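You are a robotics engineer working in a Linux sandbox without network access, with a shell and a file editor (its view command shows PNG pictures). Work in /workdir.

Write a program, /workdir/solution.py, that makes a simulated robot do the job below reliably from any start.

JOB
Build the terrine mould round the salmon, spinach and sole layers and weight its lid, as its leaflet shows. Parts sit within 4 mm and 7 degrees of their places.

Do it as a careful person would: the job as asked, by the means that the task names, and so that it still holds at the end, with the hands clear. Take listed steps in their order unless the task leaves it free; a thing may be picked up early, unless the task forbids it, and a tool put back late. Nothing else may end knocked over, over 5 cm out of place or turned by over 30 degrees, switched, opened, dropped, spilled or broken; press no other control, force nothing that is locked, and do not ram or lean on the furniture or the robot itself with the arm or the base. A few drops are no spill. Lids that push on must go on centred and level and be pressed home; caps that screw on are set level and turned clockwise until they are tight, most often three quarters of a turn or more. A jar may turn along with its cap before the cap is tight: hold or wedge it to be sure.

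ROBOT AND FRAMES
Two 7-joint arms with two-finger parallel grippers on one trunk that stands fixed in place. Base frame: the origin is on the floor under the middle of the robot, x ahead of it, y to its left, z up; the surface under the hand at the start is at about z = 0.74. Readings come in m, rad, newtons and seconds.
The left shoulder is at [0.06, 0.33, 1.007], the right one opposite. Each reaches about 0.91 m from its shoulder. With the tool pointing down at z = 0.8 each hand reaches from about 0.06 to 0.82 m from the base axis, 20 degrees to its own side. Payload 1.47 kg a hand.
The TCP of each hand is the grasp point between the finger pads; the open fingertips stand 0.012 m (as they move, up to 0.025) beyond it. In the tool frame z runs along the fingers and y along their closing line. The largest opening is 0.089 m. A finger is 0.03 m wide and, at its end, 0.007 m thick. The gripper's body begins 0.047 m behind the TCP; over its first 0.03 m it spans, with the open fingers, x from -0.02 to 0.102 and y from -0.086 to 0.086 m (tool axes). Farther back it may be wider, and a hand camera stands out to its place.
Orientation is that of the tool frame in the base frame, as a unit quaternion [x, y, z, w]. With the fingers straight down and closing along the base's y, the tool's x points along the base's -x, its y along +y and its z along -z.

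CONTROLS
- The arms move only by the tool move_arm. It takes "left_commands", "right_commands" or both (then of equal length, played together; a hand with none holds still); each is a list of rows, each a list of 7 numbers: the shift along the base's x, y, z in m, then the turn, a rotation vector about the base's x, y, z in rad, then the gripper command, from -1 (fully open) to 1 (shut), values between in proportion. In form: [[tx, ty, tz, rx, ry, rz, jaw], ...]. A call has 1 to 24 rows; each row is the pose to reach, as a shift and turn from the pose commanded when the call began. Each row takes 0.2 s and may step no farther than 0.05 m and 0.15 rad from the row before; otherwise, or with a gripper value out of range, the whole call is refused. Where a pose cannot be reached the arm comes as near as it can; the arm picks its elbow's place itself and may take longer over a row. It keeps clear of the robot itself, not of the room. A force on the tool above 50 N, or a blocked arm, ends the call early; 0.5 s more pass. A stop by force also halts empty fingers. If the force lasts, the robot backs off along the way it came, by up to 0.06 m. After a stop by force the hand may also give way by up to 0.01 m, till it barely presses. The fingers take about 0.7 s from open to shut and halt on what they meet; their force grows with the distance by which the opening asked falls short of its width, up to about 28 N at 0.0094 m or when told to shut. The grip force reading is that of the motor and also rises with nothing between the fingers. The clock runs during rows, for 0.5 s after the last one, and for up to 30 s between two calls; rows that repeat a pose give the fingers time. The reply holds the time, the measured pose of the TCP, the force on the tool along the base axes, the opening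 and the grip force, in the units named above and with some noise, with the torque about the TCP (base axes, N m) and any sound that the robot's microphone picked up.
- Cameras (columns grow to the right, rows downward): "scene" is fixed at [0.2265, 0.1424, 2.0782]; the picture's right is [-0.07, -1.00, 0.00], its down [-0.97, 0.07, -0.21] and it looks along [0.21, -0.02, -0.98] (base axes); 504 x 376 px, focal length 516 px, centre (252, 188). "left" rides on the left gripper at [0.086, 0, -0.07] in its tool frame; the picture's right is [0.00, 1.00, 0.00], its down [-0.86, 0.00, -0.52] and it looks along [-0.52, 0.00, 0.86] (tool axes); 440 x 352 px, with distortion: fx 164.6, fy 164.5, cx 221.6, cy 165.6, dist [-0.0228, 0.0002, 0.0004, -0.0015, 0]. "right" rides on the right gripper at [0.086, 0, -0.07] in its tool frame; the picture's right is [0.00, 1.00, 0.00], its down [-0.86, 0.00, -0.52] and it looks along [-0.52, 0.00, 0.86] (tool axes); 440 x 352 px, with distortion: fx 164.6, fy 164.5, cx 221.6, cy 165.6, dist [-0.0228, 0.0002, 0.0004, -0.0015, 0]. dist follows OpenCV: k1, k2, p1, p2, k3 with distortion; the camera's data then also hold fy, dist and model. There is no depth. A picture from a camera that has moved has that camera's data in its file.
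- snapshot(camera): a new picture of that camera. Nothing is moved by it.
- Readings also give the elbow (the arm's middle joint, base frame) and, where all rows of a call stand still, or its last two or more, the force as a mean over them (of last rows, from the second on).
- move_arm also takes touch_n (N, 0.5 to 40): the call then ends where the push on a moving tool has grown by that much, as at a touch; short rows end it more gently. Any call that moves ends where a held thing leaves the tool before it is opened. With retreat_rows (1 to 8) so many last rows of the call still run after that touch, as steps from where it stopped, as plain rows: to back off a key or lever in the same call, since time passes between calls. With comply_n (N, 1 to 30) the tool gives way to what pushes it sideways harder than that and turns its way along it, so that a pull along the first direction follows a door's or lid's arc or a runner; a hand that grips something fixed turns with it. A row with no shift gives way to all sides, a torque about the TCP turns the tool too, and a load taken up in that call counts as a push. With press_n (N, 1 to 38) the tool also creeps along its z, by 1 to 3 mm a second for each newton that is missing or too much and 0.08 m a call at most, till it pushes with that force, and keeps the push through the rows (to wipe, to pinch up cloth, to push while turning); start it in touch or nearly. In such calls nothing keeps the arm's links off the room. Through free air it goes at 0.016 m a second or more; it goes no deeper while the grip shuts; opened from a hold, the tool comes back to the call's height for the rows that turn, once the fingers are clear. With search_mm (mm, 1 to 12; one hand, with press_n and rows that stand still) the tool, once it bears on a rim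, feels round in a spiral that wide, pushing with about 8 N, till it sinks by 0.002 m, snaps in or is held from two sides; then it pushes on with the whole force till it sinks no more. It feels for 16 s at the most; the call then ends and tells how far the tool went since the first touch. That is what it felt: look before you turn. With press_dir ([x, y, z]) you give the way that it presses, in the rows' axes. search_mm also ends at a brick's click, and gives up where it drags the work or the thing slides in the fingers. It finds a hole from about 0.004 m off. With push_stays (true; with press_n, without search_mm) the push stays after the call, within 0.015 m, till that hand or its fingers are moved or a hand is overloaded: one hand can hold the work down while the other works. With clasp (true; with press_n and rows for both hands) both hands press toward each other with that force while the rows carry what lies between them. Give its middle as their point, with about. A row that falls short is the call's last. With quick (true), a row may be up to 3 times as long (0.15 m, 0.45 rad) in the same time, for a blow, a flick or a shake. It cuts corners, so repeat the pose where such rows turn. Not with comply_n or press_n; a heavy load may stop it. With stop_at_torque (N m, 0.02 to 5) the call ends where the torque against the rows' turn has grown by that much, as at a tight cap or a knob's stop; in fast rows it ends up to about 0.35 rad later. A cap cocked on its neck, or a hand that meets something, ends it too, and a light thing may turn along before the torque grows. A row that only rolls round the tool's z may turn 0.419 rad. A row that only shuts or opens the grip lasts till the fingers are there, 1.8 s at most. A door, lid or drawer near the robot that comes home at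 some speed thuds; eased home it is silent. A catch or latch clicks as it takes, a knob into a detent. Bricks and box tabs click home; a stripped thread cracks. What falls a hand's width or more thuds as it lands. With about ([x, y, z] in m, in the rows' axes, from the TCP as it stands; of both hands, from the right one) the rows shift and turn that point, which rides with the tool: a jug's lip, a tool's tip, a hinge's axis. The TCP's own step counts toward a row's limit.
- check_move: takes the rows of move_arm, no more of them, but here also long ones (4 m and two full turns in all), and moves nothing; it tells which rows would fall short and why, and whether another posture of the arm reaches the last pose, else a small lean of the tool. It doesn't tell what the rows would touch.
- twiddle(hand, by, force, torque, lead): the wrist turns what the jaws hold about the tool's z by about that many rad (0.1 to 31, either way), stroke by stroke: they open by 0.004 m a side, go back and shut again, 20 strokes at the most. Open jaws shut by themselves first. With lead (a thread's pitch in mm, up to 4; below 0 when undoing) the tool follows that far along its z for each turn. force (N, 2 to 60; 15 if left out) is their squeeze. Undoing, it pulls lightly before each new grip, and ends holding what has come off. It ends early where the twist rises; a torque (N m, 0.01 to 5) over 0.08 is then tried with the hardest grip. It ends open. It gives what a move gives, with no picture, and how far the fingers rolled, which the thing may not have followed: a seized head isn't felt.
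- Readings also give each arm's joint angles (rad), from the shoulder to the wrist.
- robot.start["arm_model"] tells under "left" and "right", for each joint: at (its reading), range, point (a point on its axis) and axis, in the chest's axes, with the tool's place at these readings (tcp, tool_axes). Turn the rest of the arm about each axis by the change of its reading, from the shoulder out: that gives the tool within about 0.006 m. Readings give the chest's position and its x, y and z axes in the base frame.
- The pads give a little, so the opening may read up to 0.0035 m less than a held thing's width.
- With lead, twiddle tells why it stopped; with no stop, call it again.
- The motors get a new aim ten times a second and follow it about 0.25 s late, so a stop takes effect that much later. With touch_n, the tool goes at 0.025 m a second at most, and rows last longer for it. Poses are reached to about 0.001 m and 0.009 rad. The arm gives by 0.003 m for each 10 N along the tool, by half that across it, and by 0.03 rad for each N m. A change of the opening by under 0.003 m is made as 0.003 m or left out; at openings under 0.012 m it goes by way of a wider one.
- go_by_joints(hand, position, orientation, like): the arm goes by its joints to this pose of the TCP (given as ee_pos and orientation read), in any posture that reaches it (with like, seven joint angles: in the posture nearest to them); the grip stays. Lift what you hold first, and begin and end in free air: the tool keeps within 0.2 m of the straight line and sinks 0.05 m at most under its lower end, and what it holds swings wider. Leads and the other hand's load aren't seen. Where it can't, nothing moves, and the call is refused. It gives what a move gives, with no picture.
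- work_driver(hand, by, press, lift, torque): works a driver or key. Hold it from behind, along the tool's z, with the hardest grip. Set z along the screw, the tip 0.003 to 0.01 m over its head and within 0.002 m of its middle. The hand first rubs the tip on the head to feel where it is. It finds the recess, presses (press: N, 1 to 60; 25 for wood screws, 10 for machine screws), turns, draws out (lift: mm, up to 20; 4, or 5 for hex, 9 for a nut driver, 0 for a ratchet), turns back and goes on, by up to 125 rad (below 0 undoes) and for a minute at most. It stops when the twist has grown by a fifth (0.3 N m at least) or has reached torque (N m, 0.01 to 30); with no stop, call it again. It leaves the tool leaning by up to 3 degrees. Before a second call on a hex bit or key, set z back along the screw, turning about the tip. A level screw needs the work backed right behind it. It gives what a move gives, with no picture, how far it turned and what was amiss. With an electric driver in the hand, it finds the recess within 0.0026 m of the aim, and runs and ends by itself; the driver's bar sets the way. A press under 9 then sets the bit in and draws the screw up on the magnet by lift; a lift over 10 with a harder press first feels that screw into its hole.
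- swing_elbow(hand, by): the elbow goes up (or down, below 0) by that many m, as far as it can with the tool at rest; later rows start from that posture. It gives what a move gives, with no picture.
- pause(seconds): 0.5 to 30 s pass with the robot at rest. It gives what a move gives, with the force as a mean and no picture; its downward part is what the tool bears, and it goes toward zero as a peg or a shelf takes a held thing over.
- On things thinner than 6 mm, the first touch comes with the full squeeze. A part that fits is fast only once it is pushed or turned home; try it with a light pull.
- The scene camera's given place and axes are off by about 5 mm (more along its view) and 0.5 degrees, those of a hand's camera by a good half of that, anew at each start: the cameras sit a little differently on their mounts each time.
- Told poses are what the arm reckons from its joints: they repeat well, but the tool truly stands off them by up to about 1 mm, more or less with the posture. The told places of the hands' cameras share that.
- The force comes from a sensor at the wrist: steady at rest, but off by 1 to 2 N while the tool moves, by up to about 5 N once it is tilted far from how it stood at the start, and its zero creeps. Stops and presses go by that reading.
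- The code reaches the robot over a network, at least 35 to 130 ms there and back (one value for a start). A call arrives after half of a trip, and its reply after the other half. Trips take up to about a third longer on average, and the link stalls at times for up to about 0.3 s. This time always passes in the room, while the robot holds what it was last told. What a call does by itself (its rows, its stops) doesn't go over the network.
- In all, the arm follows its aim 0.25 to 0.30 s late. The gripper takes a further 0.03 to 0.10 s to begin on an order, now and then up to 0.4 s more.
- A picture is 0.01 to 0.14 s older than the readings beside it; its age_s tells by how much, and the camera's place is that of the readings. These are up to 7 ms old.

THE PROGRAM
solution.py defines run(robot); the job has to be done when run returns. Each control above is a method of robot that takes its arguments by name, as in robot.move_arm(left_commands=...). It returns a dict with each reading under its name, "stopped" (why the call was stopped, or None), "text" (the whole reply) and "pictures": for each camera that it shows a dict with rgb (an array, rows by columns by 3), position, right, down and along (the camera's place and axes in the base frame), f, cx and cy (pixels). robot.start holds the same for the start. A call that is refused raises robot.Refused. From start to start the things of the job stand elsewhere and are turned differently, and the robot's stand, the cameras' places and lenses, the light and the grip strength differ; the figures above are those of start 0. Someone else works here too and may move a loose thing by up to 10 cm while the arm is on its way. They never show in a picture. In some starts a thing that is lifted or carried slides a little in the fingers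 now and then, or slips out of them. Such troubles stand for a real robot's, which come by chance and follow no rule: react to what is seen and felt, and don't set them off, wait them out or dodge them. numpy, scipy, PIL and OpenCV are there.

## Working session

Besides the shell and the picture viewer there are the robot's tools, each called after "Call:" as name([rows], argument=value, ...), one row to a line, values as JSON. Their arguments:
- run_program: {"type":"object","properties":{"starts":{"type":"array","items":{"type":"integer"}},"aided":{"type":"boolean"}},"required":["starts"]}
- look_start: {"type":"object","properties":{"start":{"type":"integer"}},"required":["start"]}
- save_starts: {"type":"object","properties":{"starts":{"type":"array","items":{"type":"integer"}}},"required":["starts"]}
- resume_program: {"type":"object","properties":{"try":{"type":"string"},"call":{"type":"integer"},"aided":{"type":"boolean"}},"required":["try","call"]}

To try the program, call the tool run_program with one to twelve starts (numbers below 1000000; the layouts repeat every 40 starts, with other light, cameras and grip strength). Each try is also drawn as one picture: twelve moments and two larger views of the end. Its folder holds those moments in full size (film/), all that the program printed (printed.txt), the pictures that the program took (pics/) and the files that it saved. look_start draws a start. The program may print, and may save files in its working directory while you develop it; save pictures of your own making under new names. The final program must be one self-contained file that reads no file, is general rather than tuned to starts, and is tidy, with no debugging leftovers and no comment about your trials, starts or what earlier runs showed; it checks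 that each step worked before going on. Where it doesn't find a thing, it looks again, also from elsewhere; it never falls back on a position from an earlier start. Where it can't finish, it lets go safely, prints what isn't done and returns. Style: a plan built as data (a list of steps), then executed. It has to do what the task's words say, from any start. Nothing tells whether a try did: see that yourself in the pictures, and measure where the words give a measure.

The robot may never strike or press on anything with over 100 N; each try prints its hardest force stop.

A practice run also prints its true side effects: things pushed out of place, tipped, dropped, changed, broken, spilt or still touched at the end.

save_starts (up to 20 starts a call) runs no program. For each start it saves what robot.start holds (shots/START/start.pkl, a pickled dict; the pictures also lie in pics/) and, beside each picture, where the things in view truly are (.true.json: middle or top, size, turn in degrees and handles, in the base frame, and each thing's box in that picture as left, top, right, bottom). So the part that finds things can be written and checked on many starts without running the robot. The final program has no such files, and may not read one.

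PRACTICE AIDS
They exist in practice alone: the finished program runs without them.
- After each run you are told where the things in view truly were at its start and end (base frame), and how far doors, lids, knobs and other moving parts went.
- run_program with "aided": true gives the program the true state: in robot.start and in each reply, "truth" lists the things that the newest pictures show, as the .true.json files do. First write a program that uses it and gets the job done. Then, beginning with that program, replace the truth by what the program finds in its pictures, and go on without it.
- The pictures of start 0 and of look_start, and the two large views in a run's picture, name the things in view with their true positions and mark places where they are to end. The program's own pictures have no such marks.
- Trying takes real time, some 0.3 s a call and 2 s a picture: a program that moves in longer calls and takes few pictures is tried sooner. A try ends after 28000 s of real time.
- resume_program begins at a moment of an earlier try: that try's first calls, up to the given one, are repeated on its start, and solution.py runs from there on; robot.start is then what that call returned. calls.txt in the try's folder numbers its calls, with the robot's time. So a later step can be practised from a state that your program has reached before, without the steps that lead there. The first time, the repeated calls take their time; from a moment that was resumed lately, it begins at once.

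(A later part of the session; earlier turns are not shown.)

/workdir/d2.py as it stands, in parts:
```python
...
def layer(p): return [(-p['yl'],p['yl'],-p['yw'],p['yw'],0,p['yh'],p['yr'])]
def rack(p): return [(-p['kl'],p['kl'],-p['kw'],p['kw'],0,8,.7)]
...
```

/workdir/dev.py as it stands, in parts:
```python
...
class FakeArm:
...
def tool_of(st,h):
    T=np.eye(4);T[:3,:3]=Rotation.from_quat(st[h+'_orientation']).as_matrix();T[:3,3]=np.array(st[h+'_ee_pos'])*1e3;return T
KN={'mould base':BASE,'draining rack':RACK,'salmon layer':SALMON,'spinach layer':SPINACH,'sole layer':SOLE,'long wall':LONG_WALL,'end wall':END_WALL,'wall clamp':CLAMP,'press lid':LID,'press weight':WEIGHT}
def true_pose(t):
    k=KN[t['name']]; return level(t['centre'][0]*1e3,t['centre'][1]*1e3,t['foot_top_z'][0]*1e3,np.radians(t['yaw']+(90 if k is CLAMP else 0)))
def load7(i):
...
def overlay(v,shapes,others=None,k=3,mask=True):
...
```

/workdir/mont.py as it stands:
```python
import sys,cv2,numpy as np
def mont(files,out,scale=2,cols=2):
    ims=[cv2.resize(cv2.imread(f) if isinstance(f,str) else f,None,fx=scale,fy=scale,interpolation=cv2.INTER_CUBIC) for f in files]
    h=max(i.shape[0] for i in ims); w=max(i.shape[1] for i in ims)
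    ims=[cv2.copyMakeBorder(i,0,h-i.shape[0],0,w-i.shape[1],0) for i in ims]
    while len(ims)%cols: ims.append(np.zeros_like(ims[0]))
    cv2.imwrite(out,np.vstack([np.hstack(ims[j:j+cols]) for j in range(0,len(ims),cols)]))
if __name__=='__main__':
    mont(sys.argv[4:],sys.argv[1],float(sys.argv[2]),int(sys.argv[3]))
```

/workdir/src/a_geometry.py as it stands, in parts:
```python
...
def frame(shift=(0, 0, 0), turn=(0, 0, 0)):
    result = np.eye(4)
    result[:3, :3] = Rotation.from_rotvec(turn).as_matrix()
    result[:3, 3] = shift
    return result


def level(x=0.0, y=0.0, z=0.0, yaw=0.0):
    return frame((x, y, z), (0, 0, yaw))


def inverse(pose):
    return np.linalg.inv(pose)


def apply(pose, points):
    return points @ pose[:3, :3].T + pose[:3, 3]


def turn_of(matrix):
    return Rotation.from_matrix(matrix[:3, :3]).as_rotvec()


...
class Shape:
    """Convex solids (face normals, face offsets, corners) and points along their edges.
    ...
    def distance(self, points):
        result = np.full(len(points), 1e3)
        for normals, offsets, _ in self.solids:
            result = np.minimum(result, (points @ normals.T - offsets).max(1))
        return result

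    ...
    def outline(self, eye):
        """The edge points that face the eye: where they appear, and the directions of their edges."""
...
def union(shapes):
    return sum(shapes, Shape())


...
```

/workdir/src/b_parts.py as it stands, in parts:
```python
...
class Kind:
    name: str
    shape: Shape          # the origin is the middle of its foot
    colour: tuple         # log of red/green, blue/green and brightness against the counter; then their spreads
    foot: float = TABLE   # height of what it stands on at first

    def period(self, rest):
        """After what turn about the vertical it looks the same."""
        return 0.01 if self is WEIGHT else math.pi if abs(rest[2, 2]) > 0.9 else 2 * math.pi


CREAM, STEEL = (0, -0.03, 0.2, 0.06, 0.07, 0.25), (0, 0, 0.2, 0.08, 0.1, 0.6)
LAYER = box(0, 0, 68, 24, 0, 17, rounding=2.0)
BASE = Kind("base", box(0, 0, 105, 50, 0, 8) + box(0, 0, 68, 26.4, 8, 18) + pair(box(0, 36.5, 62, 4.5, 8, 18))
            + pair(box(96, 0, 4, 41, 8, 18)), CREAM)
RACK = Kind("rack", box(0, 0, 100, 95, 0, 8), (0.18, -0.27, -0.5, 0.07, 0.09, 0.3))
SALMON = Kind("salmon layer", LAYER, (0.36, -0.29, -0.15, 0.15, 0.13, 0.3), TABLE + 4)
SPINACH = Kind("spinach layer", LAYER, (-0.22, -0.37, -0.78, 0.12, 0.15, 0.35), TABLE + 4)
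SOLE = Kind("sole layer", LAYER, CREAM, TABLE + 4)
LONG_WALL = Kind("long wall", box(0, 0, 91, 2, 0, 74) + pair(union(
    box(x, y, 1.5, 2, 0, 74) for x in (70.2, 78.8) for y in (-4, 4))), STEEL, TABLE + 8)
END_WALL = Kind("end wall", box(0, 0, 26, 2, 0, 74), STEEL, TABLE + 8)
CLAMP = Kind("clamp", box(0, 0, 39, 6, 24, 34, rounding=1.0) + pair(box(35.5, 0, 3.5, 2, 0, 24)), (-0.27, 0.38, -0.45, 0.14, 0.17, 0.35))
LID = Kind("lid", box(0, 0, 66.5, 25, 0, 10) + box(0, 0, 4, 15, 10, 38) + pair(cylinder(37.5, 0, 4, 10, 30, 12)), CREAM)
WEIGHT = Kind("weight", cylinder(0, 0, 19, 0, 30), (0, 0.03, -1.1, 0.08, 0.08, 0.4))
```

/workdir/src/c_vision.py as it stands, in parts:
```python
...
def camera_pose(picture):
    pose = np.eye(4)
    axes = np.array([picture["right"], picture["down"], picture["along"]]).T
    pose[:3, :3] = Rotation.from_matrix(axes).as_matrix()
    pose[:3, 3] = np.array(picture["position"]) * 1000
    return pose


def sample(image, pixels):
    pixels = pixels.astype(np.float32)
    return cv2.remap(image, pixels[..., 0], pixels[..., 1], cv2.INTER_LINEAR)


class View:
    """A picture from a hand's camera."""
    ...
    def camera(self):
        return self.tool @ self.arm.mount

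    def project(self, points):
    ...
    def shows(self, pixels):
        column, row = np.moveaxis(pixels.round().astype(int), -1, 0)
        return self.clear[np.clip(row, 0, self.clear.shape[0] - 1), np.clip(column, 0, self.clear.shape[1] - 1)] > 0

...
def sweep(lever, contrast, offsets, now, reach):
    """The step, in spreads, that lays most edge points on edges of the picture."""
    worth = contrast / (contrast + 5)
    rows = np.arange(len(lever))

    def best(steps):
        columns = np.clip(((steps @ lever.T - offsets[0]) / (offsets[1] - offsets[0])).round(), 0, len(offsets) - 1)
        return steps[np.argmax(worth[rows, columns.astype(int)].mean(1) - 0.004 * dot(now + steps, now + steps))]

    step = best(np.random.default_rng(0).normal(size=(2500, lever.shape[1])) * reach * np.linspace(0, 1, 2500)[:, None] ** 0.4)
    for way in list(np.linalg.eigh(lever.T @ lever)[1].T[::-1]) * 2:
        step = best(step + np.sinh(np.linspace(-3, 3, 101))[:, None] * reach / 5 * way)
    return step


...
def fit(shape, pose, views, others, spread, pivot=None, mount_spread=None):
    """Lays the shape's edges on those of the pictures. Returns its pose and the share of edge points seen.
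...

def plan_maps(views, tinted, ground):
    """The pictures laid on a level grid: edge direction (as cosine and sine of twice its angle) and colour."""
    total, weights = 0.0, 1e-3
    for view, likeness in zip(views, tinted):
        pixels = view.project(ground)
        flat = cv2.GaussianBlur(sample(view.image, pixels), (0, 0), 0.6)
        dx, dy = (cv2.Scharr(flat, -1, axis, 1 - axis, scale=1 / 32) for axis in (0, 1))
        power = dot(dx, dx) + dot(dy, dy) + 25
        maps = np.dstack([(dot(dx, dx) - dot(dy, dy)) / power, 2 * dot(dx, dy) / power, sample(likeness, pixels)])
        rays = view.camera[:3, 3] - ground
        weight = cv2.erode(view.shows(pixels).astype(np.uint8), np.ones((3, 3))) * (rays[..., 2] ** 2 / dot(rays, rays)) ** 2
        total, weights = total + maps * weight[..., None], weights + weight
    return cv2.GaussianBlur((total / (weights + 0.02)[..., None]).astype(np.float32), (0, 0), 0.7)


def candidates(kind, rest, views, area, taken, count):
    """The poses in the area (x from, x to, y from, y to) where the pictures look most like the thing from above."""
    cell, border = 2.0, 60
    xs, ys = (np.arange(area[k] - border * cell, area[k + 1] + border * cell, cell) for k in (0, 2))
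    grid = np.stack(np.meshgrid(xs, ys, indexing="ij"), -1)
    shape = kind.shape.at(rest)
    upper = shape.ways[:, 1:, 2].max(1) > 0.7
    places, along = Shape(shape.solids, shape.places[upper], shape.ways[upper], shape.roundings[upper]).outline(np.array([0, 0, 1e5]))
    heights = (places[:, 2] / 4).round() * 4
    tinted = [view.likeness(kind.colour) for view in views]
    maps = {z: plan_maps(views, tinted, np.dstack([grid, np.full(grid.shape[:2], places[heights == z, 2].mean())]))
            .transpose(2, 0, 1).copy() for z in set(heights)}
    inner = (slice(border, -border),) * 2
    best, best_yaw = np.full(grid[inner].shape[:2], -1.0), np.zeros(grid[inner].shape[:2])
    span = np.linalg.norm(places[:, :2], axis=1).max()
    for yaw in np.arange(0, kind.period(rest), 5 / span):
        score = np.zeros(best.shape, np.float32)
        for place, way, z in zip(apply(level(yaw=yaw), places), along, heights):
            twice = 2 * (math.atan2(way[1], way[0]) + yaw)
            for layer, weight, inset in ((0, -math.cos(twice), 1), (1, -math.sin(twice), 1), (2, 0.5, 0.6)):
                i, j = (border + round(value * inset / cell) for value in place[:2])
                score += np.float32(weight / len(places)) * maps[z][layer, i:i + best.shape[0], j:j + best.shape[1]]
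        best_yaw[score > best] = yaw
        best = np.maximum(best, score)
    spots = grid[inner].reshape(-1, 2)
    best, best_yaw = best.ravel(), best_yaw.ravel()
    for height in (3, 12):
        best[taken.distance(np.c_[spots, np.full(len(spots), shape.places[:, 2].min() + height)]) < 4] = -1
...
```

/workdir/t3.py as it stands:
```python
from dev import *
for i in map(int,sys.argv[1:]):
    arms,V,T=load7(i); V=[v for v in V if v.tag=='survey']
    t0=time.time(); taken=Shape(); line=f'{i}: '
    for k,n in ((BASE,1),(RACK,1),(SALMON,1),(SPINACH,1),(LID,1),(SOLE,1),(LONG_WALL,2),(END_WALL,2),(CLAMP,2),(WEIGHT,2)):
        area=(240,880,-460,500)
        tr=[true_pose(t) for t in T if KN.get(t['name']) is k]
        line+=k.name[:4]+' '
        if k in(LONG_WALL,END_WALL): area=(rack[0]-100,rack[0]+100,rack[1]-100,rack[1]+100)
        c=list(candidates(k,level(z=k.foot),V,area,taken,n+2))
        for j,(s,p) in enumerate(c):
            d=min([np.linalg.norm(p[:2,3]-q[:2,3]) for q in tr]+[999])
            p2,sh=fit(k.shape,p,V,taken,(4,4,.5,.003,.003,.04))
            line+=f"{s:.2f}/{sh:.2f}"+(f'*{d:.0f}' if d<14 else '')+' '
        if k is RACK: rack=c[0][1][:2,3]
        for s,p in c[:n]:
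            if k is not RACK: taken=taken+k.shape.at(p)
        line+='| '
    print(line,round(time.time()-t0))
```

```bash
cd /workdir && python3 - <<'E'
s=open('src/c_vision.py').read()
a=s.index("    cell, border = 2.0, 60"); b=s.index("    shape = kind.shape.at(rest)")
s=s[:a]+s[b:]
s=s.replace("    span = np.linalg.norm(places[:, :2], axis=1).max()\n","")
s=s.replace("    heights = (places","""    cell, span = 2.0, np.linalg.norm(places[:, :2], axis=1).max()
    border = math.ceil(span / cell)
    xs, ys = (np.arange(area[k] - border * cell, area[k + 1] + border * cell, cell) for k in (0, 2))
    grid = np.stack(np.meshgrid(xs, ys, indexing="ij"), -1)
    heights = (places""")
open('src/c_vision.py','w').write(s)
E
export OMP_NUM_THREADS=1; (python3 t3.py 0 2 4 5 12 18 & python3 t3.py 20 21 29 30 33 38; wait)
```

```text
20: base 0.99/0.51*2 0.81/0.52 0.81/0.54*13 | rack 0.77/0.57 0.71/0.49*1 0.70/0.61 | salm 1.23/0.36*1 1.00/0.31 0.99/0.33 | spin 1.00/0.61*1 0.89/0.64 0.89/0.41 | lid 0.95/0.21 0.84/0.20 0.83/0.57*1 | sole 0.84/0.45 0.81/0.26 0.79/0.50 | long 0.64/0.48*4 0.63/0.30 0.62/0.32 0.60/0.23 | end  0.94/0.65*1 0.90/0.57*0 0.88/0.44 0.86/0.29 | clam 0.99/0.45*2 0.94/0.67*3 0.81/0.63 0.72/0.58 | weig 0.94/0.42*2 0.81/0.21 0.78/0.32*1 0.69/0.35 |  34
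21: base 1.06/0.67*1 0.90/0.67 0.89/0.69 | rack 0.76/0.51 0.75/0.51*3 0.72/0.48 | salm 1.20/0.65*4 1.02/0.50 0.98/0.51 | spin 1.10/0.58*2 0.95/0.48*12 0.94/0.48 | lid 0.93/0.28 0.85/0.24 0.83/0.27 | sole 0.91/0.38 0.91/0.50 0.90/0.53 | long 0.62/0.47*3 0.61/0.35 0.60/0.31 0.59/0.39 | end  0.94/0.61*2 0.89/0.49 0.87/0.62*2 0.85/0.29 | clam 1.05/0.44*4 0.93/0.62*2 0.75/0.61 0.74/0.60*12 | weig 0.93/0.42*1 0.91/0.45*1 0.74/0.45 0.65/0.11 |  31
29: base 1.09/0.74*2 0.91/0.53 0.90/0.58 | rack 0.95/0.53*3 0.74/0.52 0.62/0.45 | salm 1.21/0.55*2 0.99/0.42*12 0.98/0.46 | spin 0.91/0.66*2 0.90/0.65 0.75/0.64*12 | lid 0.99/0.41 0.90/0.37 0.88/0.42 | sole 1.00/0.39 0.97/0.41 0.94/0.52 | long 0.65/0.24 0.62/0.33*13 0.62/0.23 0.61/0.43*5 | end  0.94/0.54*3 0.90/0.32 0.90/0.36 0.89/0.36 | clam 1.10/0.69*4 0.95/0.64*1 0.69/0.45*11 0.65/0.64 | weig 1.10/0.47*4 1.06/0.50*3 0.96/0.39 0.67/0.23 |  32
30: base 1.01/0.60*4 0.85/0.61*11 0.85/0.62 | rack 0.82/0.65*4 0.71/0.50 0.68/0.56 | salm 1.19/0.60*7 0.98/0.47 0.95/0.51 | spin 0.98/0.49*9 0.91/0.55 0.84/0.49*9 | lid 0.91/0.64*4 0.88/0.32 0.83/0.28 | sole 1.35/0.55*8 1.11/0.33 1.09/0.41*13 | long 0.65/0.35*6 0.64/0.52*1 0.64/0.34 0.63/0.33 | end  0.98/0.61*1 0.86/0.33 0.86/0.32 0.84/0.80*1 | clam 0.97/0.39 0.91/0.66*2 0.69/0.66 0.68/0.49*13 | weig 1.11/0.55*3 1.04/0.56*5 0.68/0.44 0.65/0.30 |  29
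33: base 1.08/0.75*3 0.89/0.75 0.84/0.75 | rack 0.95/0.59*4 0.80/0.62 0.74/0.59 | salm 1.10/0.69*3 0.91/0.59 0.88/0.65 | spin 1.03/0.70*4 0.85/0.84 0.84/0.58 | lid 0.91/0.85*4 0.83/0.42 0.82/0.40 | sole 1.28/0.84*4 1.06/0.58*11 1.05/0.78 | long 0.67/0.49*3 0.64/0.26 0.63/0.37*12 0.63/0.39 | end  0.96/0.68*3 0.89/0.48 0.89/0.37 0.88/0.39 | clam 1.03/0.94*2 0.94/0.71*4 0.77/0.93 0.72/0.54 | weig 1.10/0.65*3 1.05/0.66*4 0.71/0.53 0.68/0.17 |  31
38: base 1.04/0.56*2 0.86/0.46*12 0.84/0.42 | rack 0.96/0.57*1 0.75/0.55 0.72/0.50 | salm 1.18/0.59*7 0.96/0.57 0.95/0.44*7 | spin 1.10/0.71*3 0.88/0.56 0.87/0.67 | lid 0.93/0.43 0.82/0.42 0.82/0.47 | sole 0.82/0.64 0.81/0.62 0.77/0.65 | long 0.65/0.34 0.64/0.35 0.63/0.24 0.63/0.25 | end  0.95/0.80*3 0.89/0.46 0.87/0.40 0.86/0.62*2 | clam 1.04/0.71*3 0.71/0.71*12 0.71/0.71 0.70/0.84*6 | weig 1.06/0.67*2 1.02/0.63*8 0.66/0.56 0.63/0.39 |  28
0: base 1.06/0.61*1 0.89/0.58 0.88/0.58 | rack 0.85/0.64*1 0.60/0.52*13 0.57/0.64*14 | salm 1.16/0.57*2 0.97/0.41*12 0.96/0.49 | spin 1.06/0.81*2 0.92/0.68 0.90/0.68*14 | lid 0.92/0.29 0.83/0.63*1 0.83/0.32 | sole 0.93/0.47 0.93/0.48 0.92/0.45 | long 0.64/0.68*2 0.62/0.61*1 0.62/0.49 0.61/0.34 | end  1.00/0.86*0 0.93/0.75*2 0.75/0.64 0.71/0.55 | clam 1.10/0.70*1 0.88/0.53*1 0.80/0.73 0.70/0.50 | weig 1.08/0.63*1 1.06/0.63*1 0.81/0.35 0.81/0.63*13 |  36
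2: base 0.98/0.77*3 0.82/0.77 0.81/0.77*11 | rack 0.80/0.66*1 0.65/0.57*14 0.60/0.52 | salm 1.01/0.74*1 0.87/0.88 0.83/0.52 | spin 1.11/0.79*4 0.96/0.65 0.91/0.68*12 | lid 0.80/0.27 0.77/0.68*2 0.71/0.26 | sole 0.88/0.45 0.87/0.50 0.86/0.44 | long 0.64/0.50*2 0.63/0.44 0.61/0.39 0.61/0.30 | end  0.92/0.61*4 0.91/0.55*4 0.87/0.46 0.86/0.34 | clam 0.93/0.55*4 0.84/0.53*4 0.66/0.77 0.63/0.57*12 | weig 0.99/0.62*6 0.98/0.60*6 0.88/0.60 0.83/0.47 |  33
4: base 1.06/0.72*4 0.88/0.71*12 0.85/0.58 | rack 0.84/0.69*4 0.82/0.65 0.69/0.66 | salm 1.20/0.85*4 1.02/0.64 0.96/0.68 | spin 1.08/0.87*6 0.95/0.66 0.90/0.68 | lid 0.89/0.77*5 0.84/0.41 0.77/0.41 | sole 1.33/0.95*3 1.09/0.93 1.07/0.64 | long 0.62/0.20 0.62/0.52*3 0.61/0.54*4 0.61/0.32 | end  0.94/0.63*4 0.92/0.56*4 0.89/0.49 0.88/0.42 | clam 1.08/0.87*4 1.07/0.89*4 0.83/0.49*12 0.74/0.88*10 | weig 1.12/0.70*2 1.02/0.85*3 0.77/0.33 0.75/0.25 |  33
5: base 1.05/0.76*4 0.83/0.76 0.82/0.76*11 | rack 1.01/0.53*5 0.84/0.37 0.74/0.35 | salm 1.21/0.50*7 0.97/0.48 0.93/0.47 | spin 1.11/0.76*7 0.92/0.56*10 0.88/1.00 | lid 0.97/0.51 0.92/0.51 0.89/0.47 | sole 0.97/0.60 0.96/0.59 0.93/0.51 | long 0.65/0.23 0.63/0.25 0.62/0.60*5 0.62/0.24 | end  0.96/0.75*6 0.92/0.43 0.91/0.69*4 0.89/0.38 | clam 1.01/0.72*4 0.99/0.71*4 0.78/0.73*10 0.74/0.71 | weig 1.32/0.66*4 1.16/0.58*4 0.69/0.50 0.62/0.39 |  31
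12: base 1.02/0.81*4 0.85/0.81*12 0.84/0.81 | rack 0.95/0.65*5 0.69/0.71 0.68/0.63*10 | salm 1.18/0.70*3 0.99/0.60 0.97/0.68*12 | spin 1.09/0.83*2 0.92/0.60 0.92/0.68*13 | lid 1.00/0.85*2 0.84/0.33 0.77/0.31 | sole 1.29/0.87*3 1.07/0.77*12 1.03/0.68 | long 0.64/0.37 0.64/0.55*2 0.63/0.42*3 0.63/0.33 | end  1.01/0.68*2 0.95/0.62*2 0.85/0.49 0.82/0.46 | clam 1.03/0.84*4 0.93/0.40*2 0.88/0.83*11 0.70/0.49 | weig 1.11/0.72*3 1.11/0.82*3 0.75/0.43 0.70/0.83 |  30
18: base 1.02/0.61*3 0.81/0.61 0.81/0.61*13 | rack 0.94/0.60*4 0.72/0.51*10 0.65/0.45 | salm 1.13/0.55*2 0.93/0.47*12 0.91/0.45 | spin 0.88/0.53 0.84/0.70*2 0.74/0.51 | lid 0.86/0.46 0.85/0.47 0.84/0.66*1 | sole 0.95/0.50 0.94/0.54 0.93/0.58 | long 0.64/0.24 0.62/0.29 0.62/0.24 0.61/0.67*5 | end  0.97/0.85*3 0.92/0.81*3 0.91/0.44 0.89/0.61 | clam 1.08/0.87*3 1.06/0.67*2 0.86/0.73 0.76/0.66 | weig 1.03/0.57*4 0.96/0.42*2 0.78/0.54 0.78/0.45*12 |  29
```

```bash
cd /workdir && python3 - <<'E'
s=open('src/b_parts.py').read()
s=s.replace('''stands on at first
''','''stands on at first
    sketch: Shape = None  # the edges to search for, where they differ from the shape's
''')
s=s.replace("math.pi if abs(rest[2, 2]) > 0.9 else","math.pi if abs(rest[2, 2]) > 0.9 and self is not RACK else")
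s=s.replace('''RACK = Kind("rack", box(0, 0, 100, 95, 0, 8), (0.18, -0.27, -0.5, 0.07, 0.09, 0.3))
''','''RACK = Kind("rack", box(0, 0, 100, 95, 0, 8), (0.18, -0.27, -0.5, 0.07, 0.09, 0.3), sketch=box(0, 0, 100, 95, 0, 8) + union(
    box(x, y, half, 2, 8, 82) for x, y, half in ((0, 24, 91), (0, 72, 91), (45, -24, 26), (-45, -24, 26))))
TRAY = Kind("tray", box(0, 0, 90, 125, 0, 9), (-0.15, 0.25, -0.9, 0.15, 0.2, 0.4))
''')
s=s.replace("4))), STEEL, TABLE + 8)","4))), STEEL, TABLE + 8, box(0, 0, 91, 2, 0, 74))")
open('src/b_parts.py','w').write(s)
s=open('src/c_vision.py').read()
s=s.replace("shape = kind.shape.at(rest)","shape = (kind.sketch or kind.shape).at(rest)")
s=s.replace("    cell, span =","    places, along = places[::len(places) // 60 or 1], along[::len(places) // 60 or 1]\n    cell, span =")
s=s.replace("(2, 0.5, 0.6))","(2, 0.5, 0.85 if span > 120 else 0.6))")
open('src/c_vision.py','w').write(s)
s=open('dev.py').read()
s=s.replace("KN={","KN={'fillet tray':TRAY,")
open('dev.py','w').write(s)
E
cat > t3.py <<'E'
from dev import *
for i in map(int,sys.argv[1:]):
    arms,V,T=load7(i)
    b=true_pose([t for t in T if t['name']=='mould base'][0])
    for h in arms: fit(BASE.shape,b,[v for v in V if v.arm.name==h and v.tag=='cal'],Shape(),(4,4,.5,.002,.002,.03),mount_spread=(2.5,2.5,4,.005,.005,.004))
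    V=[v for v in V if v.tag=='survey']
    t0=time.time(); taken=BASE.shape.at(b); line=f'{i}: '
    for k,n in ((RACK,1),(TRAY,1),(SPINACH,1),(SOLE,1),(LID,1),(LONG_WALL,2),(END_WALL,2),(CLAMP,2),(WEIGHT,2)):
        area=(240,880,-460,500)
        tr=[true_pose(t) for t in T if KN.get(t['name']) is k]
        line+=k.name[:4]+' '
        if k in(LONG_WALL,END_WALL): area=(rack[0]-100,rack[0]+100,rack[1]-100,rack[1]+100)
        if k.shape is LAYER: area=(tray[0,3]-110,tray[0,3]+110,tray[1,3]-60,tray[1,3]+60)
        c=list(candidates(k,level(z=k.foot),V,area,taken,n+1))
        for j,(s,p) in enumerate(c):
            d=min([np.linalg.norm(p[:2,3]-q[:2,3]) for q in tr]+[999])
            line+=f"{s:.2f}"+(f'*{d:.0f}' if d<20 else f'@{p[0,3]:.0f},{p[1,3]:.0f}' if j<n else '')+' '
        if k is RACK: rack=c[0][1][:2,3]
        if k is TRAY: tray=c[0][1]
        if k is SOLE: taken=taken+TRAY.shape.at(tray)
        for s,p in c[:n]:
            if k not in (RACK,TRAY): taken=taken+k.shape.at(p)
        line+='|'
    print(line,round(time.time()-t0))
E
export OMP_NUM_THREADS=1; (python3 t3.py 0 2 4 5 12 18 & python3 t3.py 20 21 29 30 33 38; wait)
```

```text
20: rack 0.79*1 0.66 |tray 1.07*4 0.83*10 |spin 1.04*6 0.91*16 |sole 1.33*4 1.10*15 |lid 0.99*2 0.80*14 |long 0.99*2 0.98*18 0.97 |end  0.92*2 0.92*1 0.86 |clam 1.00*2 0.96*1 0.82*14 |weig 1.13*2 1.12*3 0.81 | 11
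21: rack 0.78*1 0.65*15 |tray 1.14*0 0.88*14 |spin 1.10*0 0.96*14 |sole 1.33*0 1.09*14 |lid 0.83*2 0.79 |long 0.98*3 0.96*4 0.92*17 |end  0.94*0 0.87*2 0.86 |clam 1.08*1 0.93*1 0.75*14 |weig 1.07*1 1.04*1 0.75 | 12
29: rack 0.92*1 0.67*15 |tray 1.17*2 0.85 |spin 0.95*3 0.89 |sole 1.34*2 1.11*14 |lid 0.80@326,412 0.79*0 |long 1.00*1 0.99*1 0.99*14 |end  0.97*0 0.96*1 0.88 |clam 1.09*1 1.01*1 0.69*14 |weig 1.19*0 1.13*2 0.95*13 | 12
30: rack 0.75*2 0.67 |tray 1.14*2 0.84*14 |spin 0.99*3 0.91 |sole 1.36*1 1.12*15 |lid 0.95*1 0.82 |long 1.04*7 1.02*9 1.01 |end  0.99*1 0.86@618,158 0.86 |clam 0.97@444,278 0.90*2 0.75*13 |weig 1.16*1 1.10*1 0.69 | 11
33: rack 0.85*1 0.73*14 |tray 1.09*1 0.84*15 |spin 1.03*2 0.87 |sole 1.30*1 1.07*13 |lid 0.93*2 0.77 |long 1.03*1 0.98*17 0.97*13 |end  0.99*0 0.92*0 0.92 |clam 1.08*1 0.96*1 0.78*14 |weig 1.13*2 1.10*2 0.70 | 11
38: rack 0.86*2 0.68*16 |tray 1.13*1 0.82 |spin 1.14*1 0.92*13 |sole 1.28*1 1.04*14 |lid 0.71*1 0.65 |long 0.98*1 0.96*3 0.95 |end  1.02*1 0.89*1 0.88 |clam 1.05*1 0.74*13 0.70*7 |weig 1.11*0 1.05*2 0.64 | 12
0: rack 0.76*1 0.61 |tray 1.17*1 0.84*15 |spin 1.07*2 0.93*15 |sole 1.29*2 1.10*16 |lid 0.86*2 0.75 |long 1.01*2 1.01@604,328 0.95 |end  0.99*2 0.91*2 0.88 |clam 1.09*1 0.87*1 0.79*14 |weig 1.11*2 1.11*1 0.82 | 11
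2: rack 0.81*1 0.69*14 |tray 1.09*1 0.83*15 |spin 1.12*4 0.96*16 |sole 1.20*1 0.97*15 |lid 0.84*1 0.65 |long 1.00*3 0.99*13 0.98*17 |end  0.95*2 0.93*2 0.86 |clam 0.95*3 0.89*4 0.63*18 |weig 1.05*0 1.04*2 0.90*14 | 11
4: rack 0.75*2 0.70*16 |tray 1.10*3 0.84*11 |spin 1.09*4 0.94*15 |sole 1.33*3 1.08*15 |lid 0.85*3 0.76 |long 1.01*15 1.00*2 0.97 |end  0.93*1 0.90*1 0.89 |clam 1.08*1 1.04*2 0.80*13 |weig 1.09*2 1.01*3 0.78 | 12
5: rack 0.96*2 0.72 |tray 1.14*1 0.78*15 |spin 1.13*2 0.93*14 |sole 1.34*1 1.08*14 |lid 0.81@278,364 0.78 |long 1.03*1 0.96*15 0.96*4 |end  1.08*2 0.94*0 0.90 |clam 1.05*0 1.00*1 0.75*14 |weig 1.33*1 1.18*2 0.65 | 11
12: rack 0.82*2 0.63 |tray 1.11*2 0.85*14 |spin 1.09*2 0.93*15 |sole 1.29*2 1.04*14 |lid 0.98*2 0.72 |long 1.01*6 1.00@586,166 0.98 |end  1.04*1 0.96*0 0.85 |clam 1.02*2 0.94*0 0.86*13 |weig 1.11*3 1.11*2 0.75 | 11
18: rack 0.82*0 0.66 |tray 1.21*0 0.85*16 |spin 0.91@444,-216 0.91*2 |sole 0.85@522,-218 0.69 |lid 0.95*1 0.88 |long 0.98@624,270 0.97*16 0.96*1 |end  0.97*1 0.91*2 0.89 |clam 1.08*2 1.06*1 0.87*12 |weig 1.12*0 1.10*2 0.84*12 | 13
```

```bash
cd /workdir && python3 - <<'E'
s=open('src/c_vision.py').read()
a=s.index("def plan_maps")
s=s[:a]+'''def plan_maps(views, likenesses, ground):
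    """The pictures laid on a level grid: edge direction (cosine and sine of twice its angle) and likeness of colour."""
    total, weights = 0.0, 0.02
    for view, likeness in zip(views, likenesses):
        pixels = view.project(ground)
        flat = cv2.GaussianBlur(np.log(sample(view.image, pixels) + 30), (0, 0), 0.6)
        dx, dy = (cv2.Scharr(flat, -1, axis, 1 - axis, scale=1 / 32) for axis in (0, 1))
        power = dot(dx, dx) + dot(dy, dy) + 0.025 ** 2
        maps = np.dstack([(dot(dx, dx) - dot(dy, dy)) / power, 2 * dot(dx, dy) / power, sample(likeness, pixels)])
        rays = view.camera[:3, 3] - ground
        weight = cv2.erode(view.shows(pixels).astype(np.uint8), np.ones((3, 3))) * (rays[..., 2] ** 2 / dot(rays, rays)) ** 2
        total, weights = total + maps * weight[..., None], weights + weight[..., None]
    maps = cv2.GaussianBlur((total / weights).astype(np.float32), (0, 0), 0.7)
    maps[..., :2] -= 0.7 * cv2.GaussianBlur(maps, (0, 0), 5)[..., :2]
    return maps.transpose(2, 0, 1).copy()


def search(kind, rest, views, area, taken):
    """Yields (score, pose), best first, where the area (x from, x to, y from, y to) looks like the thing from above."""
    shape = (kind.sketch or kind.shape).at(rest)
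    upper = shape.ways[:, 1:, 2].max(1) > 0.7
    tops = Shape(shape.solids, shape.places[upper], shape.ways[upper], shape.roundings[upper])
    places, along = tops.outline(np.array([0, 0, 1e5]))
    places, along = (values[::len(places) // 60 or 1] for values in (places, along))
    cell, span = 2.0, np.linalg.norm(places[:, :2], axis=1).max()
    border, inset = math.ceil(span / cell), 0.85 if span > 120 else 0.6
    xs, ys = (np.arange(area[k] - border * cell, area[k + 1] + border * cell, cell) for k in (0, 2))
    grid = np.stack(np.meshgrid(xs, ys, indexing="ij"), -1)
    likenesses = [view.likeness(kind.colour) for view in views]
    heights = (places[:, 2] / 4).round()
    maps = {z: plan_maps(views, likenesses, np.dstack([grid, np.full(grid.shape[:2], places[heights == z, 2].mean())]))
            for z in set(heights)}
    spots = grid[border:-border, border:-border]
    best, best_yaw = np.zeros((2, *spots.shape[:2]))

    def shifted(layer, place):
        i, j = (border + round(value / cell) for value in place[:2])
        return layer[i:i + len(spots), j:j + spots.shape[1]]

    for yaw in np.arange(0, kind.period(rest), 5 / span):
        edges, colour = np.zeros((2, *best.shape), np.float32)
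        for place, way, z in zip(apply(level(yaw=yaw), places), along, heights):
            twice = 2 * (math.atan2(way[1], way[0]) + yaw)
            edges -= math.cos(twice) * shifted(maps[z][0], place) + math.sin(twice) * shifted(maps[z][1], place)
            colour += shifted(maps[z][2], place * inset)
        score = edges / len(places) * np.sqrt(colour / len(places))
        best_yaw[score > best] = yaw
        best = np.maximum(best, score)
    spots, best, best_yaw = spots.reshape(-1, 2), best.ravel(), best_yaw.ravel()
    best[taken.distance(np.c_[spots, np.full(len(spots), shape.places[:, 2].min() + 3)]) < 4] = 0
    while best.max() > 0:
        k = best.argmax()
        yield best[k], level(*spots[k], 0, best_yaw[k]) @ rest
        best[np.linalg.norm(spots - spots[k], axis=1) < 25] = 0

'''
open('src/c_vision.py','w').write(s)
E
cat > t3.py <<'E'
from dev import *
for i in map(int,sys.argv[1:]):
    arms,V,T=load7(i)
    V=[v for v in V if v.tag=='survey']
    t0=time.time(); taken=Shape(); line=f'{i:2d}: '
    for k,n in ((BASE,1),(RACK,1),(TRAY,1),(SALMON,1),(SPINACH,1),(SOLE,1),(LID,1),(CLAMP,2),(WEIGHT,2)):
        area=(240,880,-460,500)
        tr=[true_pose(t) for t in T if KN.get(t['name']) is k]
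        line+=k.name[:3]+' '
        if k.shape is LAYER: area=(tray[0,3]-110,tray[0,3]+110,tray[1,3]-60,tray[1,3]+60)
        c=list(itertools.islice(search(k,level(z=k.foot),V,area,taken),n+1))
        for j,(s,p) in enumerate(c):
            d=min([np.linalg.norm(p[:2,3]-q[:2,3]) for q in tr]+[999])
            line+=f"{s*100:.0f}"+('*' if d<8 else f'@{p[0,3]:.0f},{p[1,3]:.0f}' if j<n else '')+' '
        if k is BASE:
            A=load7(i)
            for h in arms:
                vs=[v for v in A[1] if v.arm.name==h and v.tag=='cal']
                fit(BASE.shape,c[0][1],vs,Shape(),(5,5,.5,.002,.002,.04),mount_spread=(2.5,2.5,4,.005,.005,.004)); arms[h].mount=vs[0].arm.mount
        if k is TRAY: tray=c[0][1]
        if k is SOLE: taken=taken+TRAY.shape.at(tray)
        for s,p in c[:n]:
            if k not in (RACK,TRAY): taken=taken+k.shape.at(p)
        line+='|'
    print(line,round(time.time()-t0))
E
export OMP_NUM_THREADS=1; (python3 t3.py 0 2 4 5 12 18 & python3 t3.py 20 21 29 30 33 38; wait)
```

```text
 0: bas 30* 19 |rac 23* 14 |tra 44* 24 |sal 49* 27 |spi 46* 23 |sol 55* 30 |lid 32* 22 |cla 42* 27* 12 |wei 57* 54* 38 | 14
 2: bas 27* 17 |rac 24* 17 |tra 34* 22 |sal 36* 28 |spi 41* 27 |sol 48* 34 |lid 30* 18 |cla 35* 30* 14 |wei 49* 48* 35 | 13
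 4: bas 31* 22 |rac 21* 18 |tra 35* 20 |sal 52* 37 |spi 44* 31 |sol 58* 38 |lid 33* 21 |cla 42* 39* 12 |wei 50* 50* 33 | 13
 5: bas 32* 18 |rac 33* 21 |tra 40* 21 |sal 49* 35 |spi 46* 31 |sol 60* 40 |lid 30@278,364 28 |cla 43* 35* 17 |wei 73* 59* 22 | 14
12: bas 30* 18 |rac 25* 18 |tra 36* 19 |sal 50* 35 |spi 41* 27 |sol 55* 38 |lid 38* 20 |cla 36* 34* 18 |wei 56* 55* 34 | 13
18: bas 28* 16 |rac 24* 14 |tra 45* 24 |sal 50* 29 |spi 36* 20 |sol 56* 29 |lid 37* 30 |cla 41* 39* 14 |wei 59* 52* 35 | 14
20: bas 27* 19 |rac 25* 18 |tra 31* 19 |sal 50* 35 |spi 39* 24 |sol 57* 36 |lid 40* 19 |cla 39* 34* 16 |wei 57* 56* 27 | 15
21: bas 31* 20 |rac 24* 15 |tra 37* 22 |sal 50* 29 |spi 42* 22 |sol 57* 31 |lid 29* 25 |cla 39* 29* 14 |wei 53* 50* 35 | 14
29: bas 35* 21 |rac 29* 17 |tra 41* 26 |sal 47* 30 |spi 36* 23 |sol 58* 37 |lid 27* 27 |cla 43* 38* 12 |wei 58* 55* 24 | 14
30: bas 29* 20 |rac 21* 18 |tra 37* 20 |sal 49* 33 |spi 39* 27 |sol 57* 33 |lid 36* 26 |cla 35@444,278 30* 12 |wei 57* 53* 31 | 14
33: bas 32* 20 |rac 25* 17 |tra 36* 21 |sal 46* 32 |spi 38* 23 |sol 56* 39 |lid 33* 23 |cla 44* 35* 18 |wei 57* 56* 31 | 13
38: bas 29* 20 |rac 29* 18 |tra 39* 22 |sal 48* 32 |spi 48* 30 |sol 57* 41 |lid 25@278,366 24* |cla 43* 22* 14 |wei 53* 51* 23 | 14
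```

```bash
cd /workdir && python3 - <<'E'
s=open('src/c_vision.py').read()
old=s[s.index("        edges, colour = np.zeros"):s.index("        best_yaw[score > best]")]
new='''        edges, colour = np.zeros((2, *best.shape), np.float32), np.zeros(best.shape, np.float32)
        for place, way, z, group in zip(apply(level(yaw=yaw), places), along, heights, crosswise):
            twice = 2 * (math.atan2(way[1], way[0]) + yaw)
            edges[group] -= math.cos(twice) * shifted(maps[z][0], place) + math.sin(twice) * shifted(maps[z][1], place)
            colour += shifted(maps[z][2], place * inset)
        weaker = (edges / np.bincount(crosswise)[:, None, None].astype(np.float32)).min(0)
        score = (edges.sum(0) / len(places) + weaker) / 2 * np.sqrt(colour / len(places))
'''
s=s.replace(old,new)
s=s.replace("    heights = (places[:, 2] / 4).round()\n","    heights, crosswise = (places[:, 2] / 4).round(), (abs(along[:, 1]) > 0.7).astype(int)\n")
open('src/c_vision.py','w').write(s)
E
export OMP_NUM_THREADS=1; (python3 t3.py 0 2 4 5 12 18 & python3 t3.py 20 21 29 30 33 38; wait)
python3 - <<'E'
import pickle
d=pickle.load(open('/workdir/shots/0/start.pkl','rb'))
for j in d['arm_model']['left']['joints'] if 'joints' in d['arm_model']['left'] else [d['arm_model']['left']]: print(j)
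E
```

```text
20: bas 27* 18 |rac 25* 17 |tra 30* 19 |sal 47* 28 |spi 39* 20 |sol 55* 27 |lid 40* 16 |cla 38* 23* 11 |wei 56* 56* 26 | 13
21: bas 27* 17 |rac 23* 15 |tra 36* 21 |sal 46* 24 |spi 41* 18 |sol 56* 24 |lid 28* 16 |cla 37* 26* 10 |wei 52* 49* 31 | 13
29: bas 34* 19 |rac 29* 17 |tra 40* 25 |sal 44* 27 |spi 36* 18 |sol 56* 29 |lid 26* 18 |cla 42* 37* 9 |wei 58* 55* 23 | 14
30: bas 28* 19 |rac 20* 16 |tra 36* 19 |sal 46* 28 |spi 38* 22 |sol 56* 25 |lid 35* 15 |cla 30@444,278 23* 8 |wei 57* 53* 29 | 16
33: bas 32* 19 |rac 24* 17 |tra 36* 20 |sal 43* 25 |spi 37* 19 |sol 54* 30 |lid 33* 16 |cla 42* 33* 8 |wei 56* 56* 31 | 14
38: bas 29* 19 |rac 28* 18 |tra 38* 20 |sal 46* 28 |spi 47* 25 |sol 54* 31 |lid 23* 19 |cla 41* 22* 13 |wei 53* 50* 20 | 13
 0: bas 30* 16 |rac 22* 13 |tra 43* 23 |sal 47* 17 |spi 46* 16 |sol 55* 23 |lid 31* 19 |cla 42* 22* 10 |wei 56* 50* 37 | 13
 2: bas 25* 13 |rac 24* 16 |tra 34* 22 |sal 34* 22 |spi 40* 21 |sol 46* 28 |lid 28* 15 |cla 34* 30* 6 |wei 48* 45* 36 | 14
 4: bas 31* 20 |rac 21* 17 |tra 35* 19 |sal 49* 30 |spi 44* 24 |sol 57* 30 |lid 32* 17 |cla 40* 39* 7 |wei 50* 50* 32 | 14
 5: bas 30* 18 |rac 32* 19 |tra 39* 20 |sal 48* 28 |spi 46* 25 |sol 59* 33 |lid 22@328,364 22* |cla 40* 34* 8 |wei 73* 58* 21 | 18
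12: bas 30* 16 |rac 24* 16 |tra 35* 18 |sal 47* 29 |spi 39* 21 |sol 52* 30 |lid 37* 15 |cla 33* 28* 10 |wei 56* 54* 31 | 14
18: bas 28* 15 |rac 24* 14 |tra 44* 22 |sal 47* 28 |spi 34* 18 |sol 54* 24 |lid 37* 21 |cla 40* 39* 10 |wei 58* 49* 34 | 15
{'at': [1.37148, -0.47578, -1.07058, 2.18393, -0.44436, 1.23447, -2.63213], 'range': [[-3.05433, 3.05433], [-2.02458, 2.05949], [-3.05433, 3.05433], [-0.05236, 3.15905], [-3.05433, 3.05433], [-1.65806, 3.10669], [-3.05433, 3.05433]], 'point': [[0.06, 0.33, 0.0], [0.06, 0.33, 0.0], [0.0334, 0.4615, 0.2605], [0.083, 0.4487, 0.272], [0.4018, 0.3094, 0.2245], [0.4018, 0.3094, 0.2245], [0.4682, 0.2729, 0.1273]], 'axis': [[0.0, 0.0, -1.0], [0.9802, 0.198, 0.0], [0.0907, -0.449, -0.8889], [0.3157, 0.8596, -0.4019], [-0.8247, 0.458, 0.3319], [0.4867, 0.8735, 0.0039], [-0.0002, -0.0044, 1.0]], 'slides': [False, False, False, False, False, False, False], 'tcp': [0.4683, 0.2735, -0.0225], 'tool_axes': [[-1.0, -0.0011, -0.0002], [-0.0011, 1.0, 0.0044], [0.0002, 0.0044, -1.0]]}
```

```bash
cd /workdir && cat > t4.py <<'E'
from dev import *
S=pickle.load(open('runs/006_start6/shots.pkl','rb'))
st=pickle.load(open('shots/6/start.pkl','rb'))
arms={h:FakeArm(h,inverse(tool_of(st,h))@camera_pose(st['pictures'][h])) for h in('left','right')}
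par=pickle.load(open('par2.pkl','rb'))
for h,a in arms.items(): a.mount=a.told_mount@frame([par[f'{h}{k}'] for k in range(3)],[par[f'{h}{k}']*1e-3 for k in range(3,6)])
ims=[]
for js,k,z in (((2,3,4),SALMON,26),((9,10,11,12,13,14),LONG_WALL,88),((19,20,21),END_WALL,88)):
  for j in js:
    a=arms[S[j][1]]; a.opening=S[j][3]*1e3; v=View(S[j][2],a)
    held=frame((0,0,z),(0,math.pi,0))
    p0=v.tool@held
    p,s=fit(k.shape,p0,[v],Shape(),(3,.4,6,.004,.05,.004),pivot=p0@level(z=z-18))
    d=inverse(p0)@p
    print(j,k.name,d[:3,3],turn_of(d)*1e3,round(s,2))
    if j in(4,13,14,21): ims.append(overlay(v,[k.shape.at(p)],k=3,mask=False)[:,400:930])
mont(ims,'v/a.png',.8,4)
E
python3 t4.py
```

```text
2 salmon layer [-0.27 -0.39 -2.65] [-0.25 -5.49  0.76] 0.81
3 salmon layer [ 0.32 -0.27 -7.5 ] [ -0.16 -26.3    2.05] 0.77
4 salmon layer [ 0.67 -0.28 -7.79] [ -0.04 -22.22   1.66] 0.79
9 long wall [ 1.73 -1.14 -0.89] [ -0.67 -18.24  -0.5 ] 0.7
10 long wall [ 1.09 -1.27 -1.64] [ -0.91 -10.13   1.32] 0.7
11 long wall [-0.07 -1.1   0.94] [-0.92  2.88 -1.22] 0.81
12 long wall [ 1.2  -1.08  2.35] [  0.13 -24.37  -0.55] 0.54
13 long wall [ 2.02 -0.68 -2.87] [ -0.55 -32.58  -0.47] 0.5
14 long wall [ 6.04 -0.65 -0.03] [  0.01 -80.55  -0.17] 0.48
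19 end wall [-1.1  -1.01  2.22] [-3.02 18.22  2.06] 0.81
20 end wall [ 0.68 -0.95  3.97] [-2.37 -1.79  2.  ] 0.85
21 end wall [-5.24 -0.61  3.59] [-0.84 52.42  1.54] 0.55
```

View /workdir/v/a.png

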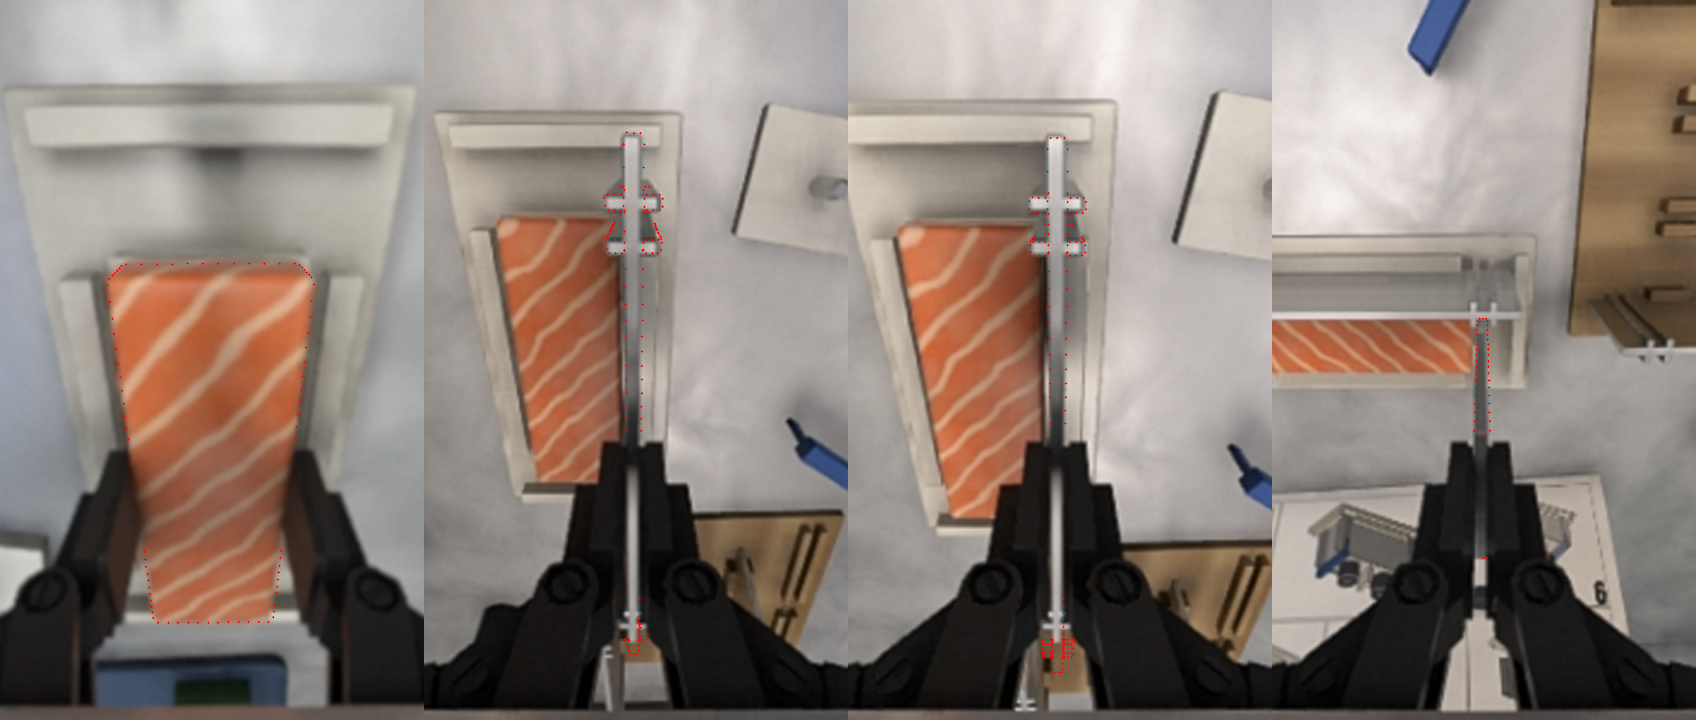

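```bash
cd /workdir && python3 - <<'E'
s=open('src/c_vision.py').read()
s=s.replace('''    worth = contrast / (contrast + 5)
''','''    telling = np.sqrt(dot(lever @ np.linalg.inv(lever.T @ lever + 30 * np.eye(len(now))), lever))
    worth = contrast / (contrast + 5) * (telling / telling.mean())[:, None]
''')
open('src/c_vision.py','w').write(s)
s=open('t4.py').read()
s=s.replace("""    p,s=fit(k.shape,p0,[v],Shape(),(3,.4,6,.004,.05,.004),pivot=p0@level(z=z-18))
    d=inverse(p0)@p
    print(j,k.name,d[:3,3],turn_of(d)*1e3,round(s,2))
""","""    line=f'{j} '
    for dz,sp in ((0,(2,1,6,.004,.03,.004)),(0,(1,1,1,.004,.01,.004)),(-3,(1,1,1,.004,.01,.004)),(-6,(1,1,1,.004,.01,.004))):
        p,s=fit(k.shape,p0@level(z=dz),[v],Shape(),sp,pivot=p0@level(z=z-18))
        d=inverse(p0)@p
        line+=f"{d[:3,3].round(1)} {turn_of(d)[1]*1e3:.0f} {s:.2f} | "
    print(line)
""").replace("k=3,mask=False)[:,400:930]","k=6,mask=False)[250:,1170:1480]").replace("(4,13,14,21)","(10,11,12,13,14,19,20,21)").replace(".8,4",".6,8")
open('t4.py','w').write(s)
E
python3 t4.py
```

```text
2 [-0.2 -0.4 -2. ] -19 0.86 | [-0.3 -0.4 -1.7] -13 0.82 | [-0.3 -0.5 -3.1] 3 0.88 | [-0.2 -0.6 -4.3] 6 0.81 | 
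3 [ 0.3 -0.3 -7.5] -26 0.77 | [ 0.2 -0.5 -0.1] -9 0.44 | [-0.8  0.5 -4.9] 4 0.75 | [-0.1  0.  -6.2] -7 0.59 | 
4 [ 0.7 -0.4 -7.8] -22 0.77 | [ 0.3  1.4 -0.9] -4 0.46 | [-0.7  0.6 -4.7] 10 0.56 | [ 0.5 -0.2 -6.8] -6 0.59 | 
9 [ 1.3 -1.3 -0.5] -14 0.72 | [ 0.8 -1.3 -0.1] -9 0.70 | [ 0.6 -1.2 -3.9] 2 0.71 | [ 0.7 -1.2 -6.5] -2 0.68 | 
10 [ 1.  -1.4 -1.7] -9 0.73 | [ 0.7 -1.4  0. ] -8 0.72 | [ 0.1 -1.4 -3. ] 4 0.72 | [ 0.4 -1.4 -6.2] 1 0.72 | 
11 [-0.  -1.3  0.9] 3 0.82 | [ 0.1 -1.3  0.7] 0 0.83 | [-0.1 -1.3 -3.6] 5 0.70 | [ 0.1 -1.3 -5.8] 7 0.69 | 
12 [ 1.1 -1.4  2.5] -22 0.60 | [-0.1 -1.2 -0.7] -1 0.71 | [-0.2 -1.2 -3. ] 2 0.79 | [-0.  -1.1 -5.8] -2 0.72 | 
13 [ 0.6 -1.4 -1.3] -10 0.65 | [ 0.  -1.4 -0.5] -2 0.67 | [-0.1 -1.4 -3.1] 1 0.68 | [ 0.2 -1.3 -5.6] -0 0.71 | 
14 [ 1.8 -1.  -6.6] -19 0.71 | [-0.1 -1.3 -0.4] -2 0.54 | [-0.1 -1.3 -3.1] -1 0.60 | [ 0.9 -1.1 -6. ] -7 0.66 | 
19 [-0.1 -1.5  2. ] 5 0.91 | [ 0.2 -1.5  0.1] 0 0.89 | [-0.2 -1.5 -3.1] -0 0.86 | [-0.  -1.4 -6. ] 0 0.84 | 
20 [ 1.3 -1.3  0.4] -7 0.91 | [ 0.8 -1.3  0.4] -2 0.93 | [ 0.2 -1.3 -3. ] -0 0.86 | [ 0.2 -1.3 -6. ] -0 0.81 | 
21 [ 0.1 -1.3  1. ] 8 0.84 | [ 0.3 -1.3  0.2] -1 0.83 | [ 0.2 -1.3 -3. ] -1 0.76 | [-0.  -1.3 -6.1] 0 0.75 | 
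```

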